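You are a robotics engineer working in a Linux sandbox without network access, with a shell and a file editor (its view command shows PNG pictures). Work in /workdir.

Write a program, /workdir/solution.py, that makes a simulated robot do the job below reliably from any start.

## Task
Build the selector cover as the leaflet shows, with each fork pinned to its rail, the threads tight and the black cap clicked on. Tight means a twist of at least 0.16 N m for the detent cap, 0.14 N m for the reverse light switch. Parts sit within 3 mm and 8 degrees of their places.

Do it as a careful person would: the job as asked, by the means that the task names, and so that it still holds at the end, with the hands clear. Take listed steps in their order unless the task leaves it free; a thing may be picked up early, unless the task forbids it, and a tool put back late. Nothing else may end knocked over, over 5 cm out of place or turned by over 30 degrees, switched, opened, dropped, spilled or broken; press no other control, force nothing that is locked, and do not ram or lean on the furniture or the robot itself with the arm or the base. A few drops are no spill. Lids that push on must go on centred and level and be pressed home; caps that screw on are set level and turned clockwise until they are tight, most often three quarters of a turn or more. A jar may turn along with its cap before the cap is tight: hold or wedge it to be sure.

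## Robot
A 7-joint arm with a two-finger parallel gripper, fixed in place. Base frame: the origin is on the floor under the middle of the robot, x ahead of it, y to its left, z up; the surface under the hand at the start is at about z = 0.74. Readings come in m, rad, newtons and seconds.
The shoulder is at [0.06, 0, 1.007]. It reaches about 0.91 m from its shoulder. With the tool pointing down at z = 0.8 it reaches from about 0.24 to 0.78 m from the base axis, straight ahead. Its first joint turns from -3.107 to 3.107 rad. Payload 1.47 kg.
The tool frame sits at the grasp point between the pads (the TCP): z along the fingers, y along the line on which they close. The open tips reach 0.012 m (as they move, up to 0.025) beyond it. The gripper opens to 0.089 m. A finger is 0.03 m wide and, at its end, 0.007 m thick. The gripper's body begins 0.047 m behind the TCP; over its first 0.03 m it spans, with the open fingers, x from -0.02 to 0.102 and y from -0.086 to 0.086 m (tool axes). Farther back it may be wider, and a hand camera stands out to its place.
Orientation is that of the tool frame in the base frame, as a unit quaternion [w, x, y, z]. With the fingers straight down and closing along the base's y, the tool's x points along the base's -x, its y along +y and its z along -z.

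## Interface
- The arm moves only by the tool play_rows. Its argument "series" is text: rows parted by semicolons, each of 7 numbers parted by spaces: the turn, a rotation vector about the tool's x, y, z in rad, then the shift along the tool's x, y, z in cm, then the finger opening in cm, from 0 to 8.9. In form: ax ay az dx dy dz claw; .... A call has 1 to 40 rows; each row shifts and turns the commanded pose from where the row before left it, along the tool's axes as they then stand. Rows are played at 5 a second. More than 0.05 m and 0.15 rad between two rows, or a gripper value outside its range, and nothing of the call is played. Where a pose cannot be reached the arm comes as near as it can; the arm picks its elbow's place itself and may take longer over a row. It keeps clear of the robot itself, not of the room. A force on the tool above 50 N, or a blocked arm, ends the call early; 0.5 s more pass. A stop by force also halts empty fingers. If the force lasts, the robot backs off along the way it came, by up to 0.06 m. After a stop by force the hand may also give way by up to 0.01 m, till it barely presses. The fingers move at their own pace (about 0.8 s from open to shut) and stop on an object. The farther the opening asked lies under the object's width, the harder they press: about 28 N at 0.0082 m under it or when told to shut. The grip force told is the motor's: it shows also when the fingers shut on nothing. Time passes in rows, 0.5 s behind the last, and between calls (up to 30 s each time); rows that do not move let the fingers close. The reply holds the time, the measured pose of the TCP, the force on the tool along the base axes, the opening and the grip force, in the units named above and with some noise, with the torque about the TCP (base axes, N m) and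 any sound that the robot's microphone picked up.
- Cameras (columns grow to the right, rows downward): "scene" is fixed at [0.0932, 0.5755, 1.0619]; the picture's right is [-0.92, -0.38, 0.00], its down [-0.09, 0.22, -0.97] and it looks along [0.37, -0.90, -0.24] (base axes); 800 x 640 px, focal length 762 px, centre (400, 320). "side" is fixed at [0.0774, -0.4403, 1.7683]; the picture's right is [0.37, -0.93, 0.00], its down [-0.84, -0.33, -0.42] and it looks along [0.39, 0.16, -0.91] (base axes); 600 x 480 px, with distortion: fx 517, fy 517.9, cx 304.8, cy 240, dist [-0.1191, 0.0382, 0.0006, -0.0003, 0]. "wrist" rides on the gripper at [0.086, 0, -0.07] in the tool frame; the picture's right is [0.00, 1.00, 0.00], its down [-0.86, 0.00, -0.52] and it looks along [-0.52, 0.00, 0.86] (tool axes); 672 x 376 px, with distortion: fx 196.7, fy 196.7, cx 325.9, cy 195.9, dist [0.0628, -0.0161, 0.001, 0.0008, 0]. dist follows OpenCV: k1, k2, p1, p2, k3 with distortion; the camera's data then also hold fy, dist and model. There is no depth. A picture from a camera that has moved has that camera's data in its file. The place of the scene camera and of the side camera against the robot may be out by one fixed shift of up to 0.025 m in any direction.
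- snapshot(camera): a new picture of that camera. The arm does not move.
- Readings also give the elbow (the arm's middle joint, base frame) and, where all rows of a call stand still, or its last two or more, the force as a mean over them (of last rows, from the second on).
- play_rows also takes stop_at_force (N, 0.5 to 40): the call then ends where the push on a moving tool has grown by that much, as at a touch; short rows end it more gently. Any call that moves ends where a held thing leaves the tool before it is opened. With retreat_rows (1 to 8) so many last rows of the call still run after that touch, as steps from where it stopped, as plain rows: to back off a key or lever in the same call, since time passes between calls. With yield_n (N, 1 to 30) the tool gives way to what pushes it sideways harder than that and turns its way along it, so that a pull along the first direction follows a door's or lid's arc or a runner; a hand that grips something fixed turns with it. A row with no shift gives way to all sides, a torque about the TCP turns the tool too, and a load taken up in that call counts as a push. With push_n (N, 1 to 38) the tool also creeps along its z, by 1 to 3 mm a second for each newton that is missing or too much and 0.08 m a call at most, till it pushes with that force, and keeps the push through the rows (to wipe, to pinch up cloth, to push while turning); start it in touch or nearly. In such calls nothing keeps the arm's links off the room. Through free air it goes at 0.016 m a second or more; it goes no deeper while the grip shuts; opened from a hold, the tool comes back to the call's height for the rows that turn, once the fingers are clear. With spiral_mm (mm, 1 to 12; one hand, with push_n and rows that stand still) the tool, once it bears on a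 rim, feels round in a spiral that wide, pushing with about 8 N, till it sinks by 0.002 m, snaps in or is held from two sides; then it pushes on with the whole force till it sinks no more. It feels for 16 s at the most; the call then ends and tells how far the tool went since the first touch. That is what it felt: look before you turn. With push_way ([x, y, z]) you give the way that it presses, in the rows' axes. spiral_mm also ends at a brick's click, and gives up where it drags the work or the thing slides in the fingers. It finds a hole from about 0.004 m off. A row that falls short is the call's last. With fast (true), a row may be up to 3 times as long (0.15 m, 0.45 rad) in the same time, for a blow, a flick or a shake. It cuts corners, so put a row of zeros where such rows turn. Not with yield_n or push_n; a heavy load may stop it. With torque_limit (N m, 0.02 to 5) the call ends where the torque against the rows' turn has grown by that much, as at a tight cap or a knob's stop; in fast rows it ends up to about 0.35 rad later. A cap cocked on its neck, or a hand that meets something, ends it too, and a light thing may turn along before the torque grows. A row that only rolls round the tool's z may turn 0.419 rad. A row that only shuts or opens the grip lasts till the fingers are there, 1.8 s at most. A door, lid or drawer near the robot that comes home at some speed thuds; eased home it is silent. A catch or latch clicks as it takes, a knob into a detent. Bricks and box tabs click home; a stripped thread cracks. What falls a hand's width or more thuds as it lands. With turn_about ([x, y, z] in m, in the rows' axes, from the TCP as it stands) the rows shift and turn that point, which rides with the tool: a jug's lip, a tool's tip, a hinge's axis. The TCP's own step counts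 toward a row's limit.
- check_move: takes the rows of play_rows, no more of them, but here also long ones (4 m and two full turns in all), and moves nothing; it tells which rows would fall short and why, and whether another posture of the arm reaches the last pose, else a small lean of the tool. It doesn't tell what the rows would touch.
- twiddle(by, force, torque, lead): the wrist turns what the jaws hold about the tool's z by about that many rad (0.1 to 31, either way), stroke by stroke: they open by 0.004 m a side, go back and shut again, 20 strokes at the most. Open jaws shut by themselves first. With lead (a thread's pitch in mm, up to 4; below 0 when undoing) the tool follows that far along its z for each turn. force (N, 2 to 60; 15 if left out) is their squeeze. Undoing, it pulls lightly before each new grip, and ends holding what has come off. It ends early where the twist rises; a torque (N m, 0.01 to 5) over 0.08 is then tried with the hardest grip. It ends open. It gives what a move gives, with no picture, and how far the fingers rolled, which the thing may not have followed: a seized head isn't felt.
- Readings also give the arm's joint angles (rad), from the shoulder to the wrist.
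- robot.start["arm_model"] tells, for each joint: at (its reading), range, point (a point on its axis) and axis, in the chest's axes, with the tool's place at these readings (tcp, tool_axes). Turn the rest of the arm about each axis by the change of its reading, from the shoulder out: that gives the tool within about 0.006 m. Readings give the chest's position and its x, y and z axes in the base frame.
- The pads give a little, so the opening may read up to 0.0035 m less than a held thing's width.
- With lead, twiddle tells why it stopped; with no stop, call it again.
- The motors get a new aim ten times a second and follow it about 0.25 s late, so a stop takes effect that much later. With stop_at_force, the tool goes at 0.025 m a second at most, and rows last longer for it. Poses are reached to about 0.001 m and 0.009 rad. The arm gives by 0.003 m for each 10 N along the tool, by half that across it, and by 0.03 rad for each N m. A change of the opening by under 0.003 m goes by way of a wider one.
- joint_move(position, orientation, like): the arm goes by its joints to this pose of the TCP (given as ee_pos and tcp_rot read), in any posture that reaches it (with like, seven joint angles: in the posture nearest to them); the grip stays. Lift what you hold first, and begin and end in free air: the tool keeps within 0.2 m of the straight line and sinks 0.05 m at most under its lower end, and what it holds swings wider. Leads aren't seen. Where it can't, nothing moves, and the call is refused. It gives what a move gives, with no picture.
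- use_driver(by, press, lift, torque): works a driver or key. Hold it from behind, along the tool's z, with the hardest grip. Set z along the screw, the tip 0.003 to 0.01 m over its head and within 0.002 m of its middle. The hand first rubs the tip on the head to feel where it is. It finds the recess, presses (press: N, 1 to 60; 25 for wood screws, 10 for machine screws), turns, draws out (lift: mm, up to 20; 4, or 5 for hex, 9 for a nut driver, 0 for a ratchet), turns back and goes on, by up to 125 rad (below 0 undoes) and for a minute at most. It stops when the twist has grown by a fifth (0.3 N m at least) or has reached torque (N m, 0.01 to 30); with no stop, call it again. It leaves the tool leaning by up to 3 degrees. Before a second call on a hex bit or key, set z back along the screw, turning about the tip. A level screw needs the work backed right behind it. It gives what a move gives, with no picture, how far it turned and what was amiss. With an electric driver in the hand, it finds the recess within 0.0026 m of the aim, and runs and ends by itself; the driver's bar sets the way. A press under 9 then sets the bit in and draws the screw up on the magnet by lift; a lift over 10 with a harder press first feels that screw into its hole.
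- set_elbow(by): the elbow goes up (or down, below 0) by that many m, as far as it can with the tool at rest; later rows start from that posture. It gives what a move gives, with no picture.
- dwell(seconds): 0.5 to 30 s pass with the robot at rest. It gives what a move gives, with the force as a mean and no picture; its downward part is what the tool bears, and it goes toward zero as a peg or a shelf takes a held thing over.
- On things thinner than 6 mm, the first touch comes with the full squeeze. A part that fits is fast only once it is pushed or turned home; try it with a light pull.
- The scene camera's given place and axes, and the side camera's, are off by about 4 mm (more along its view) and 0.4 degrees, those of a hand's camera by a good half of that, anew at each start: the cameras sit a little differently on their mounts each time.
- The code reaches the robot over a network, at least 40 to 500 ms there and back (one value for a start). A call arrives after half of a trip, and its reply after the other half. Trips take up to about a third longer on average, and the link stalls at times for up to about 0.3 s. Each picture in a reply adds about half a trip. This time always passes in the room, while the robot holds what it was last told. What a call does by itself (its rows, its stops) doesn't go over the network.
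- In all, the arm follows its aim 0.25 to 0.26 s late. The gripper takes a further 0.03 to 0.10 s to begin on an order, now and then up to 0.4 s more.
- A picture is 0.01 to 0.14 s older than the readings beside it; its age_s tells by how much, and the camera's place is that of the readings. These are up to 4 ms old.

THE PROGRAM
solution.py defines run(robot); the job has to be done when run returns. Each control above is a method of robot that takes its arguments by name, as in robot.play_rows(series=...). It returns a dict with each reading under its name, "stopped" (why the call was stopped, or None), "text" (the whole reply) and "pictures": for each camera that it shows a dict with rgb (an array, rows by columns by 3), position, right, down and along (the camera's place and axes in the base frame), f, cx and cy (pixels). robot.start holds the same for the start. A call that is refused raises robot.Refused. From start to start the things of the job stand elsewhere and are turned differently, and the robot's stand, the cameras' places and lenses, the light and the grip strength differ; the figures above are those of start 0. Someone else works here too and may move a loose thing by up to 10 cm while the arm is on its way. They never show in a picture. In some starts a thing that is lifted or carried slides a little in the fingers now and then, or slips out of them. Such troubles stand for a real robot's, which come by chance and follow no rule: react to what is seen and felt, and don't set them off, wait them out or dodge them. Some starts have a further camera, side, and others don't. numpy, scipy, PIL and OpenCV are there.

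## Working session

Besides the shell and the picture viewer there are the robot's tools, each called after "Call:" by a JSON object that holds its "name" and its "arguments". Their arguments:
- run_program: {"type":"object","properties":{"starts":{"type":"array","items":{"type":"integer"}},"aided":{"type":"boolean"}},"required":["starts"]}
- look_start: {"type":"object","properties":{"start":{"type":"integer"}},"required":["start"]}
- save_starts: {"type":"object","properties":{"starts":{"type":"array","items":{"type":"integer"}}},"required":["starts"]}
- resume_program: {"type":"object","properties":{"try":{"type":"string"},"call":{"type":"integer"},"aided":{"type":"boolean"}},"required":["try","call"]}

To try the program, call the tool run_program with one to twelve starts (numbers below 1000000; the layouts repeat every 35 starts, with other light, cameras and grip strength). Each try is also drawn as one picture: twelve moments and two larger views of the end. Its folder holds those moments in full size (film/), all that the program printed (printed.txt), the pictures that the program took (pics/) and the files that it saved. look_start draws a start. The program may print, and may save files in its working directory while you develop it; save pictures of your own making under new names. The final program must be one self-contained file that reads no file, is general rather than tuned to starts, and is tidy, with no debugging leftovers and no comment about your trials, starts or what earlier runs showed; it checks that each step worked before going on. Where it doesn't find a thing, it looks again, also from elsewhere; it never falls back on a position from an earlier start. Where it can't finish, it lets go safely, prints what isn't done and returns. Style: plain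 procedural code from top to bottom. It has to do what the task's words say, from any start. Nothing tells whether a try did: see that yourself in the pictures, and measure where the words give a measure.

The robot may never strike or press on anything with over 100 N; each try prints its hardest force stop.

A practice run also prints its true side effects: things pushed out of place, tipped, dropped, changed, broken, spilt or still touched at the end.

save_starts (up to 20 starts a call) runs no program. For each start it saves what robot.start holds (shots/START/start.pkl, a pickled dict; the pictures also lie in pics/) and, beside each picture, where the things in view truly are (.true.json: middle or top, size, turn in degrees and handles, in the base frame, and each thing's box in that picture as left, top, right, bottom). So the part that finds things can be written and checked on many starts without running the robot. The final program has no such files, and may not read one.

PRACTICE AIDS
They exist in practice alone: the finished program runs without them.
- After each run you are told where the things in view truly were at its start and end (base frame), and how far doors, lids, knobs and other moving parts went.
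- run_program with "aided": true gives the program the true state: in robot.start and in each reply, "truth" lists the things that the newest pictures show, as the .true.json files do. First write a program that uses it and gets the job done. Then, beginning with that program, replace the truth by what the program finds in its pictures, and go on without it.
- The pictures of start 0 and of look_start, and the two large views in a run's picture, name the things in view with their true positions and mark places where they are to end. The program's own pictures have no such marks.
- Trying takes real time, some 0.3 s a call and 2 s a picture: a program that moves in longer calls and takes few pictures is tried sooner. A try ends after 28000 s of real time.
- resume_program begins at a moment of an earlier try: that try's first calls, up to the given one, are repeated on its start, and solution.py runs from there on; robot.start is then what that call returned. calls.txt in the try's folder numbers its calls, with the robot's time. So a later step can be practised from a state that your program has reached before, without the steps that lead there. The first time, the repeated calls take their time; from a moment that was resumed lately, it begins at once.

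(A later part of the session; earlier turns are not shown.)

```bash
cd /workdir; cat src/f_*.py src/g_*.py src/h_*.py
```

```text
# ---------------------------------------------------------------- the arm

SHOULDER = np.array([0.06, 0, 1.007])
DOWN = np.diag([1.0, -1, -1])
WIDE = 0.089


def tool_of(reply):
    w, x, y, z = reply['tcp_rot']
    return pose(reply['ee_pos'], Rotation.from_quat([x, y, z, w]).as_matrix())


def stance_of(T):
    """A tool pose as the arm sees it: azimuth, radius, height, lean (two numbers) and spin."""
    offset = T[..., :3, 3] - SHOULDER
    azimuth = bearing(offset)
    R = turn(-azimuth[..., None] * Z) @ T[..., :3, :3]
    hinge = np.cross(-Z, R[..., 2])
    lean = unit(hinge) * np.arctan2(np.linalg.norm(hinge, axis=-1), -R[..., 2, 2])[..., None]
    spin = bearing((turn(-lean) @ R)[..., 0])
    return np.stack([azimuth, np.hypot(offset[..., 0], offset[..., 1]), T[..., 2, 3], lean[..., 0], lean[..., 1], spin], -1)


def pose_at(stance):
    azimuth, radius, height, side, pitch, spin = np.moveaxis(np.asarray(stance, float), -1, 0)[..., None]
    place = SHOULDER * [1, 1, 0] + radius * heading(azimuth[..., 0]) + height * Z
    return pose(place, turn(azimuth * Z) @ turn(side * X + pitch * Y) @ turn(spin * Z) @ DOWN)


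def chain(model, joints):
    """Tool poses, joint places and joint axes for rows of joint angles."""
    T = pose(np.tile(SHOULDER * Z, (len(joints), 1)))
    places, axes = [], []
    for angles, at, point, axis in zip(joints.T, model['at'], np.array(model['point']), unit(model['axis'])):
        places.append(T[:, :3, :3] @ point + T[:, :3, 3])
        axes.append(T[:, :3, :3] @ axis)
        R = turn((angles - at)[:, None] * axis)
        T = T @ pose(point - R @ point, R)
    tool = pose(model['tcp'], axes_from(model['tool_axes'][2], np.array(model['tool_axes'][0])))
    return T @ tool, np.stack(places, 1), np.stack(axes, 1)


def postures(model, targets):
    """Elbow-up joint angles for tool poses, the joints' places, and the room left to the arm's limits (rad)."""
    stance = stance_of(targets)
    joints = np.tile([0, 0.3, 0, 1.7, 0, 1.0, 0], (len(targets), 1))
    joints[:, 0], joints[:, 6] = stance[:, 0], -stance[:, 5]
    for _ in range(14):
        tools, places, axes = chain(model, joints)
        miss = np.hstack([targets[:, :3, 3] - tools[:, :3, 3],
                          0.25 * turn_of(targets[:, :3, :3] @ tools[:, :3, :3].transpose(0, 2, 1))])
        J = np.concatenate([np.cross(axes, tools[:, None, :3, 3] - places), 0.25 * axes], 2)
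        step = (J @ np.linalg.solve(J.transpose(0, 2, 1) @ J + 1e-5 * np.eye(6), miss[..., None]))[..., 0]
        joints += step / np.maximum(1, abs(step).max(1, keepdims=True) / 0.25)
    joints[:, 6] = wrap(joints[:, 6])
    low, high = np.array(model['range']).T
    room = np.minimum(np.minimum(joints - low, high - joints).min(1) - 0.1, joints[:, 3] - 0.55)
    return joints, places, np.where(np.linalg.norm(miss, axis=1) < 0.001, room, -1)


def unwound(stance, last_joint):
    """The stance with its spin counted the way that the arm's last joint gets there."""
    return stance + np.eye(6)[5] * 2 * np.pi * np.round((-last_joint - stance[5]) / (2 * np.pi))


def spaced(pose_of, step, twist=0.14):
    """Poses along a path (a function of 0 to 1) that are close enough to be rows."""
    count = 1
    while True:
        poses = [pose_of(f) for f in np.linspace(0, 1, count + 1)]
        excess = (np.array([gap_between(a, b) for a, b in zip(poses, poses[1:])]) / [step, twist]).max()
        if excess <= 1:
            return poses[1:]
        count = max(count + 1, int(count * excess))


def line(A, B, step=0.02):
    swing = turn_of(B[:3, :3] @ A[:3, :3].T)
    return spaced(lambda f: pose(A[:3, 3] + f * (B[:3, 3] - A[:3, 3]), turn(f * swing) @ A[:3, :3]), step)


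def rows_of(start, poses, opening):
    steps = [inverse(a) @ b for a, b in zip([start] + poses, poses)]
    return '; '.join(' '.join('%.6f' % v for v in (*turn_of(D[:3, :3]), *D[:3, 3] * 100, opening * 100)) for D in steps)


def note(cell, reply, aim=None):
    """Keeps a reply; without an aim, the tool's measured pose is the one that rows go on from."""
    cell.reply, cell.tool = reply, tool_of(reply)
    cell.aim, cell.in_step = (cell.tool, False) if aim is None else (aim, cell.in_step)
    cell.clicks += any(word in line for line in reply['text'].splitlines() if 'heard' in line for word in ('snap', 'click'))
    if cell.held and 'left the tool' in reply['text']:
        raise Setback(f'the {cell.held.name} slipped out of the fingers')


def play(cell, poses, **options):
    """Plays tool poses; returns why they were cut short, or None."""
    for first in range(0, len(poses), 40):
        batch = poses[first:first + 40]
        reply = cell.robot.play_rows(series=rows_of(cell.aim, batch, cell.claw), **options)
        stop = reply['stopped'] or ('out of reach' if 'out of reach' in reply['text'] else None)
        note(cell, reply, None if stop or 'push_n' in options or 'yield_n' in options else batch[-1])
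        if stop:
            return stop
    return None


def move(cell, poses, **options):
    stop = play(cell, poses, **options)
    if stop:
        raise Setback(f'a move was cut short: {stop}')


def set_claw(cell, opening):
    cell.claw = float(np.clip(opening, 0, WIDE))
    play(cell, [cell.aim] * 2)


def straighten(cell):
    """In free air, after a touch or a drift of the elbow: gives the arm a known aim and its usual posture."""
    joints = postures(cell.model, cell.tool[None])[0][0]
    if not cell.in_step or abs(cell.reply['joint angles'][2] - joints[2]) > 0.35:
        aim = cell.tool
        joints[6] += 2 * np.pi * round((cell.reply['joint angles'][6] - joints[6]) / (2 * np.pi))
        try:
            reply = cell.robot.joint_move(position=aim[:3, 3].tolist(), like=joints.tolist(),
                                          orientation=np.roll(Rotation.from_matrix(aim[:3, :3]).as_quat(), 1).tolist())
        except cell.robot.Refused:
            return
        cell.in_step = True
        note(cell, reply, aim)


def settle(cell, T):
    """Takes up what is left between the tool and a pose that it was sent to."""
    for _ in range(3):
        miss, swing = T[:3, 3] - cell.tool[:3, 3], turn_of(T[:3, :3] @ cell.tool[:3, :3].T)
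        if np.linalg.norm(miss * [1, 1, 0.5]) < 0.0005 and np.linalg.norm(swing) < 0.3 * DEG:
            return
        move(cell, line(cell.aim, nudged(cell.aim, 0.8 * np.concatenate([miss, swing]), cell.aim[:3, 3])))


# ---------------------------------------------------------------- moving clear of things

@cache
def hand_points(opening_mm):
    """Points over the fingers, over their links, and over the body with the camera."""
    pieces = hand_pieces(opening_mm * MM)
    shapes = shape_of(pieces[:4], 3.5), shape_of(pieces[4:6], 6), shape_of(pieces[6:], 9)
    return [np.vstack([shape.corners, shape.edges[:, 0], shape.skin[:, 0]]) for shape in shapes]


def chart_of(cell, parts):
    """Height maps of the fixtures and the given parts, widened by 1, 3 and 8 mm."""
    fine = widened(np.maximum(cell.clutter, heights_of(cell.boards + cell.large + parts)), 1)
    near = widened(fine, 2)
    return Record(fine=fine, near=near, wide=widened(widened(near, 2), 3))


def rise(heights, poses, points):
    """How far each pose has to rise for points that ride on it to clear a height map."""
    needs = np.zeros(len(poses))
    for first in range(0, len(poses), 200):
        chunk = np.float32(poses[first:first + 200])
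        places = np.float32(points) @ chunk[:, :3, :3].transpose(0, 2, 1) + chunk[:, None, :3, 3]
        needs[first:first + 200] = (height_at(heights, places) - places[..., 2]).max(1)
    return needs


def arm_room(cell, chart, poses):
    """The room that each pose leaves to the joints' limits; below 0 where the arm cannot take it or would hit something."""
    _, places, room = postures(cell.model, poses)
    ends = places[:, 3], places[:, 5], places[:, 6], poses[:, :3, 3] - 0.12 * poses[:, :3, 2]
    middles = np.concatenate([np.linspace(a, b, count, axis=1) for a, b, count in zip(ends, ends[1:], (12, 5, 3))], 1)
    around = np.vstack([0.055 * heading(np.arange(8) * np.pi / 4) - 0.025 * Z, -0.055 * Z])
    points = middles[:, :, None] + around
    return np.where((points[..., 2] > height_at(chart.wide, points)).all((1, 2)), room, -1)


def headroom(cell, chart, poses):
    """How far each pose has to rise for the hand and its load to travel, also over parts that are not known."""
    if not hasattr(chart, 'travel'):
        chart.travel = np.maximum(cv2.dilate(chart.wide, np.ones((13, 13))) + 10, 60)
    openings = {round(cell.reply['grip_width'] / MM), round(cell.claw / MM)}
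    points = [group[::3] for opening in openings for group in hand_points(opening)]
    if cell.held:
        points.append(apply(cell.held.in_hand, cell.held.shape.edges[::5, 0]))
    return rise(chart.travel, poses, np.vstack(points))


def aloft(cell, chart, T):
    return shifted(T, max(0, headroom(cell, chart, T[None])[0]) * Z)


def route(cell, chart, goal):
    """Poses from the aim to a goal: up, around the robot as low as is clear, and down."""
    start = unwound(stance_of(aloft(cell, chart, cell.aim)), cell.reply['joint angles'][6])
    end = unwound(stance_of(goal), postures(cell.model, goal[None])[0][0, 6])
    ways = []
    for radius in (None, 0.6, 0.48, 0.36):
        stops = np.array([start, end] if radius is None else [start, start, end, end])
        stops[1:-1, 1] = np.minimum(stops[1:-1, 1], radius or 0)
        stops[1:-1, 2] = stops[:, 2].max()
        stances = np.vstack([np.linspace(a, b, 2 + int(np.max(abs(b - a) * [32, 50, 50, 8, 8, 6]))) for a, b in zip(stops, stops[1:])])
        lift = max(0, headroom(cell, chart, pose_at(stances)).max() - 0.002)
        room = arm_room(cell, chart, shifted(pose_at(stances), lift * Z))
        if room.min() > min(-0.08, max(room[0], -0.5) - 0.01):
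            ways.append((3 * lift + abs(np.diff(stops[:, 1])).sum(), stops + lift * np.eye(6)[2]))
            if lift < 0.04:
                break
    if not ways:
        raise Setback('there is no clear way for the arm')
    stops = min(ways, key=lambda way: way[0])[1]
    legs = [line(cell.aim, pose_at(stops[0]), 0.03)]
    legs += [spaced(lambda f: pose_at(a + f * (b - a)), 0.045) for a, b in zip(stops, stops[1:])]
    return sum(legs, []) + line(pose_at(stops[-1]), goal, 0.03)


def travel(cell, chart, T):
    """Takes the tool to a pose, or as low over it as it can travel."""
    if not cell.in_step:
        move(cell, line(cell.aim, aloft(cell, chart, cell.aim), 0.02))
    straighten(cell)
    move(cell, route(cell, chart, aloft(cell, chart, T)))


# ---------------------------------------------------------------- looking

def look(cell):
    return view_of(cell.robot.snapshot(camera='wrist')['pictures']['wrist'], cell.reply['grip_width'])


def views_from(cell, chart, poses):
    views = []
    for T in poses:
        try:
            travel(cell, chart, T)
        except Setback:
            if cell.held:
                raise
        views.append(look(cell))
    return views


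def screens(cell):
    """The things that may hide a part from the camera."""
    return cell.large + [part for part in cell.parts if part.placed]


def close_views(cell, point, count=3, least=0.12, spun=False):
    """Views of a point from nearby and from several sides; `spun` also has the camera turned between them."""
    cell.claw = cell.claw if cell.held else WIDE
    chart, azimuth = chart_of(cell, cell.parts), bearing(point - SHOULDER)
    rays = unit([(u, v, 1) for u, v in ((-0.6, -0.45), (0.6, -0.45), (0, -0.65), (-0.6, 0), (0.6, 0), (0, 0.1))]) @ CAMERA[:3, :3].T
    axes = np.array([turn((azimuth + spin) * Z) @ turn(-tilt * Y) @ DOWN for spin in np.arange(-5, 6) * 0.52 for tilt in (0, 0.25, 0.55)])
    ways, eyes = (axes @ rays.T).transpose(0, 2, 1), axes @ CAMERA[:3, 3]
    distances = least + np.array([0, 0.02, 0.04, 0.07, 0.1, 0.14, 0.19])[:, None, None, None]
    poses = pose(point - distances * ways - eyes[:, None], axes[:, None]).reshape(len(distances), -1, 4, 4)
    clear = headroom(cell, chart, poses.reshape(-1, 4, 4)).reshape(len(distances), -1) < 0
    nearest, index = clear.argmax(0)[clear.any(0)], np.flatnonzero(clear.any(0))
    poses, ways, cost = poses[nearest, index], ways.reshape(-1, 3)[index], 12 * distances.ravel()[nearest]
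    cost += np.where(arm_room(cell, chart, poses) > 0, 0, np.inf) + 3 * (ways[:, 2] > -0.7)
    for thing in cell.large:
        back = inverse(thing.pose)
        cost += [9 * hidden_by(thing.shape, apply(back, point[None]), apply(back @ T, CAMERA[:3, 3]))[0] for T in poses]
    spins, last, chosen = stance_of(poses)[:, 5], stance_of(cell.aim)[5], []
    while len(chosen) < count and np.isfinite(cost).any():
        k = np.argmin(cost + 0.3 * abs(spins - last))
        chosen.append(k)
        last = spins[k]
        cost += 3 * np.exp(-np.sum((ways - ways[k]) ** 2, 1) / 0.25) + spun * 4 * np.exp(-wrap(spins - last) ** 2)
    chosen.sort(key=lambda k: spins[k])
    backward = chosen and 2 * stance_of(cell.aim)[5] > spins[chosen[0]] + spins[chosen[-1]]
    return views_from(cell, chart, poses[chosen[::-1] if backward else chosen])


def home_in(cell, views, thing, others=()):
    """Fits a flat-standing thing whose pose may be out by a centimetre."""
    tries = [thing_at(cell, thing.name, shifted(thing.pose, by)) for by in [0 * X, *0.007 * heading(np.arange(6) * np.pi / 3)]]
    supports = [fit(cell, views[:3], guess, spread(5, 0, 2, 0), others, reaches=(8, 6, 4, 3)) for guess in tries]
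    thing.pose = tries[np.argmax(supports)].pose


def ring_views(cell, azimuths):
    """Views from over the height of the leaflet."""
    return views_from(cell, chart_of(cell, []), [pose_at([azimuth, 0.44, 1.09, 0, -0.55, 0]) for azimuth in azimuths])


def find_fixtures(cell):
    """Finds the cover, the leaflet, the boards and the bench, and sets the camera's seat on the hand right."""
    move(cell, line(cell.aim, shifted(cell.aim, max(0, 1.09 - cell.aim[2, 3]) * Z)))
    first, views = stance_of(cell.aim)[0], []
    for azimuth in first + np.array([0, -0.6, 0.6, 1.2, -1.2, -1.8, 1.8]):
        views += ring_views(cell, [wrap(azimuth)])
        cover = find_fixture(cell, views, tone_plan(cell, views), 'cover', 4)
        if cover:
            break
    else:
        raise Setback('the cover is not in sight')
    ring = bearing(cover.pose[:3, 3] - SHOULDER) + np.linspace(-1.1, 1.1, 5)
    ring = [a for a in ring if min(abs(a - stance_of(view.tool)[0]) for view in views) > 0.2]
    views += ring_views(cell, ring[::1 if azimuth < np.mean(ring) else -1])
    plan = tone_plan(cell, views)
    cover, leaflet, *boards = (find_fixture(cell, views, plan, name, count)
                               for name, count in (('cover', 4), ('leaflet', 4), ('left board', 8), ('right board', 8)))
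    if not (cover and leaflet and all(boards)):
        raise Setback('the cover, the leaflet and the parts boards are not all in sight')
    cell.cover, cell.large, cell.boards, cover.lost = cover, [cover, leaflet], boards, False
    near = close_views(cell, apply(cover.pose, 0.04 * Z), 5, spun=True)
    mount_play = np.diag(np.square([0.002, 0.002, 0.005, 0.005, 0.005, 0.005]))
    home_in(cell, near, cover)
    if fit(cell, near + views[-2:], cover, spread(5, 0, 2, 0), reaches=(8, 6, 4, 3, 2, 1.5, 1.5), mount_play=mount_play) < 0.55:
        cell.mount = np.eye(4)
        raise Setback('the cover does not match its close views')
    for thing in [leaflet] + boards:
        fit(cell, nearest_views(cell, views + near, thing.pose[:3, 3], 5), thing, spread(3, 0, 1, 0))
    cell.bench = find_bench(cell, views)
    cell.places, cell.clutter = map_bench(cell, views)


def missing(cell):
    have = [part.name for part in cell.parts]
    return [name for name, count in COUNTS.items() for _ in range(count - have.count(name))]


def survey(cell, phase=0.0):
    """Sweeps the bench in arcs and finds the loose parts afresh."""
    chart, middle, poses = chart_of(cell, cell.parts), bearing(cell.cover.pose[:3, 3] - SHOULDER), []
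    spots = cell.places[::40][height_at(chart.wide, cell.places[::40]) < TABLE + 0.06]
    for arc, (radius, pitch) in enumerate(((0.35, 0), (0.46, 0.25), (0.6, 0.45), (0.74, 0.55))):
        azimuths = middle + (np.arange(-12, 13) + phase) * 0.17 / radius
        tools = pose_at([(azimuth, radius, TABLE, 0, -pitch, 0) for azimuth in azimuths if abs(azimuth - middle) < 1.45])
        tools[:, :2, 3] -= (tools[:, :3, :3] @ CAMERA[:3, 3])[:, :2]
        tools[:, 2, 3] += np.maximum(headroom(cell, chart, tools), 0.1)
        useful = np.sum(np.linalg.norm((tools[:, None, :3, 3] - spots)[..., :2], axis=2) < 0.12, 1) > 15
        poses += list(tools[useful & (tools[:, 2, 3] < TABLE + 0.2) & (arm_room(cell, chart, tools) > 0)][::(-1) ** arc])
    views = views_from(cell, chart, poses)
    cell.parts, cell.leads = [part for part in cell.parts if part.placed], []
    find_loose(cell, views, cell.places)


def find_loose(cell, views, places):
    """Adds the missing parts that the views show on the places, and keeps what else stands out as leads."""
    found, patches = find_parts(cell, views, places, missing(cell), cell.large + cell.parts)
    cell.parts += found
    leads = [Record(point=patch.places.mean(0), shows=patch.shows) for patch in sorted(patches, key=lambda patch: -len(patch.places))]
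    cell.leads = leads + [lead for lead in cell.leads if np.linalg.norm(places - lead.point, axis=1).min() > 0.01]


def forget(cell, part):
    cell.parts = [other for other in cell.parts if other is not part]


def refresh(cell, views, point, radius):
    """Brings what is known of the loose parts around a point up to date."""
    for part in [part for part in cell.parts if not part.placed and np.linalg.norm(middle_of(part) - point) < radius]:
        others = cell.large + [other for other in cell.parts if other is not part]
        if len(nearest_views(cell, views, middle_of(part), 2, others)) > 1:
            forget(cell, part)
            part = best_twin(cell, views, part, others, spread(2, 6))
            if part.merit > 0.4:
                cell.parts.append(part)
    if missing(cell):
        find_loose(cell, views, cell.places[np.linalg.norm((cell.places - point)[:, :2], axis=1) < radius])


def loose(cell, name):
    return sorted((part for part in cell.parts if part.name == name and not part.placed), key=lambda part: part.misses - part.merit)


def closely_seen(cell, name, point):
    """The loose part of this kind that close views show at or near a point, or None."""
    for least, radius in ((0.12, 0.07), (0.22, 0.14)):
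        refresh(cell, close_views(cell, point, 3, least), point, radius)
        near = [(np.linalg.norm(middle_of(part) - point), k) for k, part in enumerate(loose(cell, name))]
        if near and min(near)[0] < radius:
            return loose(cell, name)[min(near)[1]] if least == 0.12 and min(near)[0] < 0.04 else None
    return None


def locate(cell, name):
    """A loose part of this kind, just seen from close by; looks further afield as long as there is none."""
    paint, followed, surveys = mark_of(cell, name)[0], 0, 0
    for _ in range(16):
        leads = [lead for lead in cell.leads if lead.shows[paint] > 0.45]
        if loose(cell, name):
            part = closely_seen(cell, name, middle_of(loose(cell, name)[0]))
            if part:
                return part
        elif leads and followed < 4:
            followed += 1
            refresh(cell, close_views(cell, leads[0].point + 0.01 * Z), leads[0].point, 0.07)
            cell.leads = [lead for lead in cell.leads if np.linalg.norm(lead.point - leads[0].point) > 0.04]
        elif surveys < 2:
            followed, surveys = 0, surveys + 1
            survey(cell, surveys * 0.4)
    raise Setback(f'no {name} is in sight')


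def track_cover(cell, views):
    """Follows the cover, and the parts in it, if it has shifted; returns whether the views show it."""
    cover = thing_at(cell, 'cover', cell.cover.pose)
    others = cell.parts + [cell.held] * bool(cell.held)
    if fit(cell, views, cover, spread(1.5, 0, 1, 0), others, reaches=(4, 3, 2, 1.5)) < 0.55:
        home_in(cell, views, cover, others)
        if fit(cell, views, cover, spread(3, 0, 2, 0), others, reaches=(4, 3, 2, 1.5)) < 0.5:
            return False
    move_cover(cell, cover.pose)
    return True


def move_cover(cell, T):
    for part in cell.parts:
        if part.placed:
            part.pose = T @ inverse(cell.cover.pose) @ part.pose
    cell.cover.pose = T


def refind_cover(cell):
    """Finds the cover again after it has been moved."""
    views = close_views(cell, cell.cover.pose[:3, 3], 3, 0.3)
    cover = find_fixture(cell, views, tone_plan(cell, views), 'cover', 6)
    if cover:
        move_cover(cell, cover.pose)
    if not track_cover(cell, close_views(cell, apply(cell.cover.pose, 0.04 * Z), 3, 0.16)):
        raise Setback('the cover is not where it was')
```

```bash
cd /workdir; cat src/i_*.py src/j_*.py
```

```text
# ---------------------------------------------------------------- choosing a grasp

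# Where each part may be gripped: point, closing axis, width, axis of symmetry, like turns about it, cost.
GRIPS = {'pin': [((0, 0, 29.3), X, 12.6, Z, 24, 0)],
         'plunger': [((0, 0, 23), X, 11.8, Z, 24, 0), ((0, 0, 16), X, 11.8, Z, 24, 0.3)],
         'spring': [((0, 0, 8), X, 10.4, Z, 24, 0)],
         'cap': [((0, 0, 27), X, 27.8, Z, 24, 0), ((0, 0, 19), X, 28.4, Z, 24, 0.3)],
         'breather': [((0, 0, 8), X, 19.6, Z, 24, 0)],
         'interlock': [((0, 0, 27), X, 14, Z, 24, 0)],
         'switch': [((0, 0, 17), Y, 23.9, Z, 6, 0), ((0, 0, 28), X, 19.6, Z, 24, 0.5)],
         'fork': [((0, -6, 14), X, 24, Z, 1, 0), ((0, 0, 14), Y, 38, Z, 1, 0.5)],
         'rail': [((0, y, 0), X, 12, Y, 24, abs(y - 48) / 20) for y in (22, 38, 52, 72)] + [((0, -15, 0), X, 19.6, Y, 1, 3)]}
PLAY = 0.010


def grips_of(cell, name):
    """A part's grips, each as tool poses in the part's frame: by lean about the closing axis and by spot on the pad."""
    grips, skin = [], cell.shapes[name].skin[::2, 0]
    side, depth = np.array([(u, d) for u in (0, -5, 5, -9, 9, -12, 12) for d in (5, 2, 3.5, 7, 10)]).T
    for point, closing, width, axis, turns, cost in GRIPS[name.split()[-1]]:
        point, width = np.array(point) * MM, width * MM
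        leans = turn(np.outer(np.arange(24) * 15 * DEG, closing)) @ axes_from(-Z, np.cross(Z, closing))
        if turns == 1:
            leans = np.concatenate([leans, leans @ turn(np.pi * Z)])
        spots = np.outer(side * MM, X) + np.outer(tip_reach(width) - depth * MM, Z)
        holds = pose(point - (leans @ spots.T).transpose(0, 2, 1), leans[:, None])
        proud = skin[abs((skin - point) @ closing) > width / 2 + 0.0008]
        x, _, z = np.moveaxis((proud - holds[:, :, None, :3, 3]) @ holds[..., :3, :3], -1, 0)
        fouls = ((abs(x) < 0.016) & (z < tip_reach(width) + 0.0005)).any(-1)
        costs = cost + 0.8 * (side / 12) ** 2 + np.interp(depth, (2, 3.5, 5, 7), (2, 0.5, 0.15, 0)) + np.where(fouls, np.inf, 0)
        grips.append(Record(holds=holds, costs=costs, width=width, axis=axis, turns=turns, closing=closing))
    return grips


def pose_costs(cell, chart, tools, opening, slack=0.0):
    """Costs of tool poses (in rows of one orientation), and how far each has to stay short, up to `slack`."""
    lean, skew = np.arccos(np.clip(-tools[:, 0, 2, 2], -1, 1)), np.arcsin(np.clip(abs(tools[:, 0, 2, 1]), 0, 1))
    costs, lifts = np.full(tools.shape[:2], np.inf), np.zeros(tools.shape[:2])
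    rows = np.flatnonzero((lean < 70 * DEG) & (skew < 33 * DEG))
    if len(rows):
        room = arm_room(cell, chart, tools[rows, 0])
        cost = (lean[rows] / 0.8) ** 2 + (skew[rows] / 0.25) ** 2 + np.interp(room, (-0.04, 0.1, 0.4), (2, 0.5, 0))
        costs[rows] = np.where(room > -0.04, cost, np.inf)[:, None]
    fingers, links, body = hand_points(round(opening / MM))
    for points, heights, gap in ((fingers[:48], chart.fine, 1), (body, chart.wide, 4), (links, chart.near, 2), (fingers, chart.fine, 1)):
        left = np.isfinite(costs)
        lifts[left] = np.maximum(lifts[left], rise(heights, tools[left], points) + gap * MM)
        costs[lifts > slack] = np.inf
    left = np.isfinite(costs)
    for points, heights in ((fingers[::2], chart.near), (links[::2], chart.wide)):
        costs[left] += rise(heights, tools[left], points) > lifts[left]
    return costs + 250 * lifts, lifts


def turn_costs(cell, charts, poses, grip, turns, slack=0.0):
    """Costs of holding a part through its poses, for each like turn of the grip; also those holds and their lifts."""
    R = poses[0][:3, :3]
    across = np.cross(grip.axis, grip.closing)
    level = np.arctan2(-(R @ grip.closing)[2], (R @ across)[2]) if turns == 24 else 0
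    holds = pose(0 * X, turn(np.outer(level + np.arange(turns) * 2 * np.pi / turns, grip.axis)))[:, None, None] @ grip.holds
    rated = [pose_costs(cell, chart, (T @ holds).reshape(-1, *holds.shape[2:]), grip.width + PLAY, slack) for chart, T in zip(charts, poses)]
    costs, lifts = np.mean(rated, 0).reshape(2, *holds.shape[:3])
    return costs, holds, lifts


def charts_with(cell, part, poses):
    others = [other for other in cell.parts if other is not part]
    return [chart_of(cell, others + [thing_at(cell, part.name, T)]) for T in poses]


def station(cell, part, poses, slack=0.0, grips=None):
    """For each way to grip a part: the cost of the best like turn that holds it through the poses."""
    charts, fields = charts_with(cell, part, poses), []
    for grip in grips or cell.grips[part.name]:
        turns = grip.turns if poses[0] is part.pose or grip.turns == 1 else 24
        costs, holds, lifts = (a.reshape(turns, -1, *a.shape[3:]) for a in turn_costs(cell, charts, poses, grip, turns, slack))
        best = costs.argmin(0), np.arange(costs.shape[1])
        fields.append((costs[best] + grip.costs.ravel() / 2, np.float32(holds[best]), lifts[best], np.full(costs.shape[1], grip.width)))
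    costs, holds, lifts, widths = map(np.concatenate, zip(*fields))
    return Record(poses=poses, costs=costs, holds=holds, lifts=lifts, widths=widths, slack=slack)


def transfer(start, end):
    """The best grasp that serves at two stations."""
    k = np.argmin(start.costs + end.costs)
    hold, end_hold = (pose(T[:3, 3], Rotation.from_matrix(T[:3, :3]).as_matrix()) for T in (start.holds[k], end.holds[k]))
    return Record(cost=start.costs[k] + end.costs[k], hold=hold, width=start.widths[k], end=end,
                  goal=end.poses[0] @ end_hold @ inverse(hold), lift=end.lifts[k])


def in_corridor(cell, points):
    """Which points lie where a rail and the fingers that hold it have to pass."""
    x, y, _ = np.moveaxis(apply(inverse(cell.cover.pose), points), -1, 0)
    return (abs(x) < 0.075) & (y > -0.24) & (y < 0) & (sum(part.placed and part.name == 'rail' for part in cell.parts) < 2)


def spare_poses(cell, part):
    """Poses in which a part can be set down for a while: on the clearest spots, and in the boards' sockets."""
    points = grid(5)
    unknown = [thing_at(cell, 'cap', pose(lead.point)) for lead in cell.leads]
    chart = chart_of(cell, [other for other in cell.parts if other is not part] + unknown)
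    heights, (along, depth, _) = height_at(chart.near, points), np.moveaxis(apply(inverse(cell.bench), points), -1, 0)
    free = (abs(along) < 0.5) & (depth > 0.02) & (depth < 0.45) & ~in_corridor(cell, points)
    clearance = 0.005 * sum(cv2.distanceTransform(np.uint8(free & (abs(heights - level) < MM)), cv2.DIST_L2, 5) for level in (TABLE, TABLE + 0.01))
    merit = np.minimum(clearance, 0.05) - 0.15 * np.maximum(abs(np.linalg.norm((points - SHOULDER)[..., :2], axis=-1) - 0.48), 0.08)
    stands = [] if part.name in ('pin', 'plunger', 'rail', 'interlock') else [np.eye(3)]
    lies = [] if part.name in ('big fork', 'small fork', 'switch') else [turn((-1 if part.name == 'rail' else 90) * DEG * X)]
    poses = []
    for _ in range(3):
        k = np.unravel_index(merit.argmax(), merit.shape)
        spot = points[k] + (heights[k] - TABLE) * Z
        merit[np.linalg.norm(points - spot, axis=-1) < 0.12] = -1
        for rest in stands + lies:
            for yaw in np.arange(0, 360, 360 if rest[2, 2] == 1 and 'fork' not in part.name else 60) * DEG:
                R = turn((bearing(spot - SHOULDER) + np.pi / 2 + yaw) * Z) @ rest
                T = pose(spot - (R @ part.shape.middle) * [1, 1, 0] - (part.shape.corners @ R[2]).min() * Z, R)
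                if sample(clearance, (apply(T, part.shape.edges[::9, 0]) - CORNER)[:, :2] / 0.005 - 0.5).min() > 0.008:
                    poses.append(T)
    for board, s in zip(cell.boards, (1, -1)):
        if part.name in ('pin', 'plunger'):
            T = board.pose @ pose(np.array([s * (85 if part.name == 'pin' else 25), -15, 10]) * MM)
            crowded = any(depth_in(other.shape, apply(inverse(other.pose) @ T, 0.015 * Z[None])).max() > -0.015
                          for other in cell.parts if other is not part)
            if not crowded and not in_corridor(cell, T[:3, 3]):
                poses.append(T)
    return poses


def spare_stations(cell, part):
    in_socket = part.name in ('pin', 'plunger')
    return [station(cell, part, [T], 0.005 if in_socket and T[2, 2] > 0.9 else 0.001) for T in spare_poses(cell, part)]


def next_move(cell, part, goals):
    """The first move of the cheapest way to one of the goal stations, by way of spare places if need be."""
    start = station(cell, part, [part.pose])
    moves = [transfer(start, goal) for goal in goals]
    if 5 < min(move.cost for move in moves) and np.isfinite(start.costs).any():
        spares = spare_stations(cell, part)
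        onward = np.array([3 + min(np.min(spare.costs + goal.costs) for goal in goals) for spare in spares])
        links = np.array([[3 + np.min(one.costs + other.costs) for other in spares] for one in spares])
        for spare, rest, row in zip(spares, onward, links):
            moves.append(transfer(start, spare))
            moves[-1].cost += min(rest, np.min(row + onward))
    return min(moves, key=lambda move: move.cost)


# ---------------------------------------------------------------- handling parts

def reach(cell, T):
    """Lowers the tool to a pose and sets it there exactly; a touch on the way is a setback."""
    if not play(cell, line(cell.aim, T, 0.004), stop_at_force=4):
        settle(cell, T)
    elif gap_between(cell.tool, T)[0] > 0.003:
        raise Setback('the hand met something on its way down')


def withdraw(cell):
    move(cell, line(cell.aim, aloft(cell, chart_of(cell, cell.parts), cell.aim), 0.012))


def holds(cell, width):
    return cell.reply['gripper_force'] > 4 and -0.0035 < cell.reply['grip_width'] - width < 0.003


def shut_on(cell, part, width, squeeze=0.0085):
    set_claw(cell, width - squeeze)
    if not holds(cell, width):
        raise Setback(f'the fingers did not close on the {part.name}')


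def take(cell, part, hold, width):
    """Grips a part with the tool at `hold` in the part's frame, if a last look still shows it there."""
    cell.claw = width + PLAY
    travel(cell, chart_of(cell, cell.parts), part.pose @ hold)
    seen = thing_at(cell, part.name, part.pose)
    others = cell.large + [other for other in cell.parts if other is not part]
    if 0 < fit(cell, [look(cell)], seen, spread(0.5, 1), others, reaches=(2, 1.5)) < 0.3:
        raise Setback(f'the {part.name} is no longer where it was')
    reach(cell, part.pose @ hold)
    shut_on(cell, part, width)


def pick_up(cell, part, plan):
    """Takes a part up; the jaws centre it, but leave it as it lies between the pads."""
    part.misses += 1
    take(cell, part, plan.hold, plan.width)
    miss = inverse(cell.tool) @ part.pose @ plan.hold
    part.in_hand = pose(miss[:3, 3] * [1, 0, 1], turn(turn_of(miss[:3, :3]) * Y)) @ inverse(plan.hold)
    part.width, part.origin, cell.held = plan.width, part.pose, part
    forget(cell, part)
    withdraw(cell)


def measure_held(cell, view):
    """Fits the held part to a view, also as it would hang after sliding or swinging between the pads."""
    part, R = cell.held, view.tool[:3, :3]
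    pad = apply(view.tool, (tip_reach(part.width) - 0.005) * Z)
    sag = axes_from(R[:, 1], -Z)
    best = 0
    for slide, swing in ((0, 0), (2, 0), (4.5, 0), (8, 0), (1, -6), (1, 6), (1, -14), (1, 14)):
        slid = bool(slide)
        errors = [(0.5 + 2 * slid) * MM, (0.5 + 0.3 * slid) * MM, 0.15 * MM, 0.3 * DEG, 0.3 * DEG, (0.7 + 3 * slid) * DEG]
        frame = np.kron(np.eye(2), sag)
        guess = thing_at(cell, part.name, shifted(turned(view.tool @ part.in_hand, swing * DEG * R[:, 1], pad), slide * MM * sag[:, 0]))
        support = fit(cell, [view], guess, frame @ np.diag(np.square(errors)) @ frame.T, reaches=(3, 2, 1.5, 1.5)) - 0.1 * slid
        if not slid or support > max(best, 0.35):
            best, part.pose = support, guess.pose
    part.in_hand = inverse(view.tool) @ part.pose


def sight(cell, local):
    """Looks at the cover and the held part; returns the tool pose that puts the part at a pose in the cover's frame."""
    view = look(cell)
    measure_held(cell, view)
    if not holds(cell, cell.held.width):
        raise Setback(f'the {cell.held.name} is no longer between the fingers')
    if not track_cover(cell, [view]):
        cell.cover.lost = True
        raise Setback('the cover is not where it was')
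    return cell.cover.pose @ local @ inverse(cell.held.in_hand)


def line_up(cell, local):
    """Carries the held part over a pose in the cover's frame and sights it there."""
    travel(cell, chart_of(cell, cell.parts), cell.cover.pose @ local @ inverse(cell.held.in_hand))
    return sight(cell, local)


def let_go(cell):
    part, cell.held = cell.held, None
    part.pose = cell.tool @ part.in_hand
    cell.parts.append(part)
    set_claw(cell, part.width + PLAY)
    withdraw(cell)


def feel(cell, by, force, step=0.0012):
    """Creeps along a shift till the tool is pushed back; returns whether it was."""
    return bool(play(cell, line(cell.aim, shifted(cell.aim, by), step), stop_at_force=force))


def set_down(cell, plan):
    """Puts the held part on a spare place."""
    travel(cell, chart_of(cell, cell.parts), plan.goal @ inverse(cell.held.in_hand))
    measure_held(cell, look(cell))
    T = plan.goal @ inverse(cell.held.in_hand)
    reach(cell, shifted(T, (plan.lift + 0.006) * Z))
    feel(cell, -(0.006 if plan.lift > 0.001 else 0.009) * Z, 2.5)
    let_go(cell)


def put_aside(cell):
    """Sets the held part down wherever its present grasp allows, else where it came from."""
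    part, hold = cell.held, inverse(cell.held.in_hand)
    grip = Record(**vars(cell.grips[part.name][0]) | dict(holds=hold[None, None], costs=np.zeros(1), width=part.width, closing=hold[:3, 1]))
    here = Record(costs=np.zeros(1), holds=hold[None], widths=[part.width])
    plans = [transfer(here, station(cell, part, [T], 0.005, [grip])) for T in spare_poses(cell, part)]
    set_down(cell, min(plans + [Record(cost=20, goal=part.origin, lift=0)], key=lambda plan: plan.cost))


def search_offsets(first, second):
    """Sideways shifts at which to try a fit again."""
    return [radius * MM * (np.cos(angle) * first + np.sin(angle) * second) for radius, angle in
            [(0, 0), (0, 0)] + [(0.9, k * np.pi / 2) for k in (0, 2, 1, 3)] + [(1.7, k * np.pi / 2 + 0.8) for k in (0, 2, 1, 3)]]


def lower_in(cell, step, plan):
    """Lowers the held part into its seat, trying around it where the part is held up."""
    local = inverse(cell.cover.pose) @ plan.goal
    for offset in search_offsets(unit(np.cross(cell.aim[:3, 1], Z)), cell.aim[:3, 1]):
        T = shifted(line_up(cell, local), offset)
        reach(cell, shifted(T, (step.depth + 0.004) * Z))
        feel(cell, -(step.depth + 0.004 - (plan.lift if plan.lift > 0.0005 else -0.002)) * Z, 5)
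        if cell.tool[2, 3] - T[2, 3] < plan.lift + step.leeway:
            return let_go(cell)
    raise Setback(f'the {step.name} does not go into its seat')


def poke(cell, part, start, by, force):
    """Pushes a part with the shut fingers, their tips going from a point along a shift."""
    spins = np.arange(0, 360, 15) if by[2] else (90, 270)
    axes = np.array([cell.cover.pose[:3, :3] @ turn(spin * DEG * Z) @ turn(tilt * DEG * Y) @ DOWN for spin in spins for tilt in (0, -8, 8, -16, 16)])
    tools = pose(start - tip_reach(0) * axes[..., 2], axes)[:, None]
    others = chart_of(cell, [other for other in cell.parts if other is not part])
    costs = pose_costs(cell, others, tools, 0)[0] + pose_costs(cell, others, shifted(tools, 0.6 * by), 0)[0]
    if not np.isfinite(costs).any():
        raise Setback(f'there is no room to push the {part.name}')
    cell.claw = 0.0
    travel(cell, chart_of(cell, cell.parts), tools[costs.argmin(), 0])
    reach(cell, tools[costs.argmin(), 0])
    play(cell, line(cell.aim, shifted(cell.aim, by - 0.014 * unit(by)), 0.003), stop_at_force=force) or feel(cell, 0.014 * unit(by), force)
    move(cell, line(cell.aim, shifted(cell.aim, -0.004 * unit(by))))
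    withdraw(cell)


def recover(cell):
    """After a setback: frees the hand and lifts it clear."""
    if cell.held and not holds(cell, cell.held.width):
        part, cell.held = cell.held, None
        part.pose = shifted(cell.tool @ part.in_hand, (TABLE + 0.01 - middle_of(thing_at(cell, part.name, cell.tool @ part.in_hand))[2]) * Z)
        cell.parts.append(part)
    if not cell.held:
        set_claw(cell, max(cell.claw, cell.reply['grip_width'] + PLAY))
    withdraw(cell)
    if cell.cover.lost:
        refind_cover(cell)
        cell.cover.lost = False
    if cell.held:
        put_aside(cell)
```

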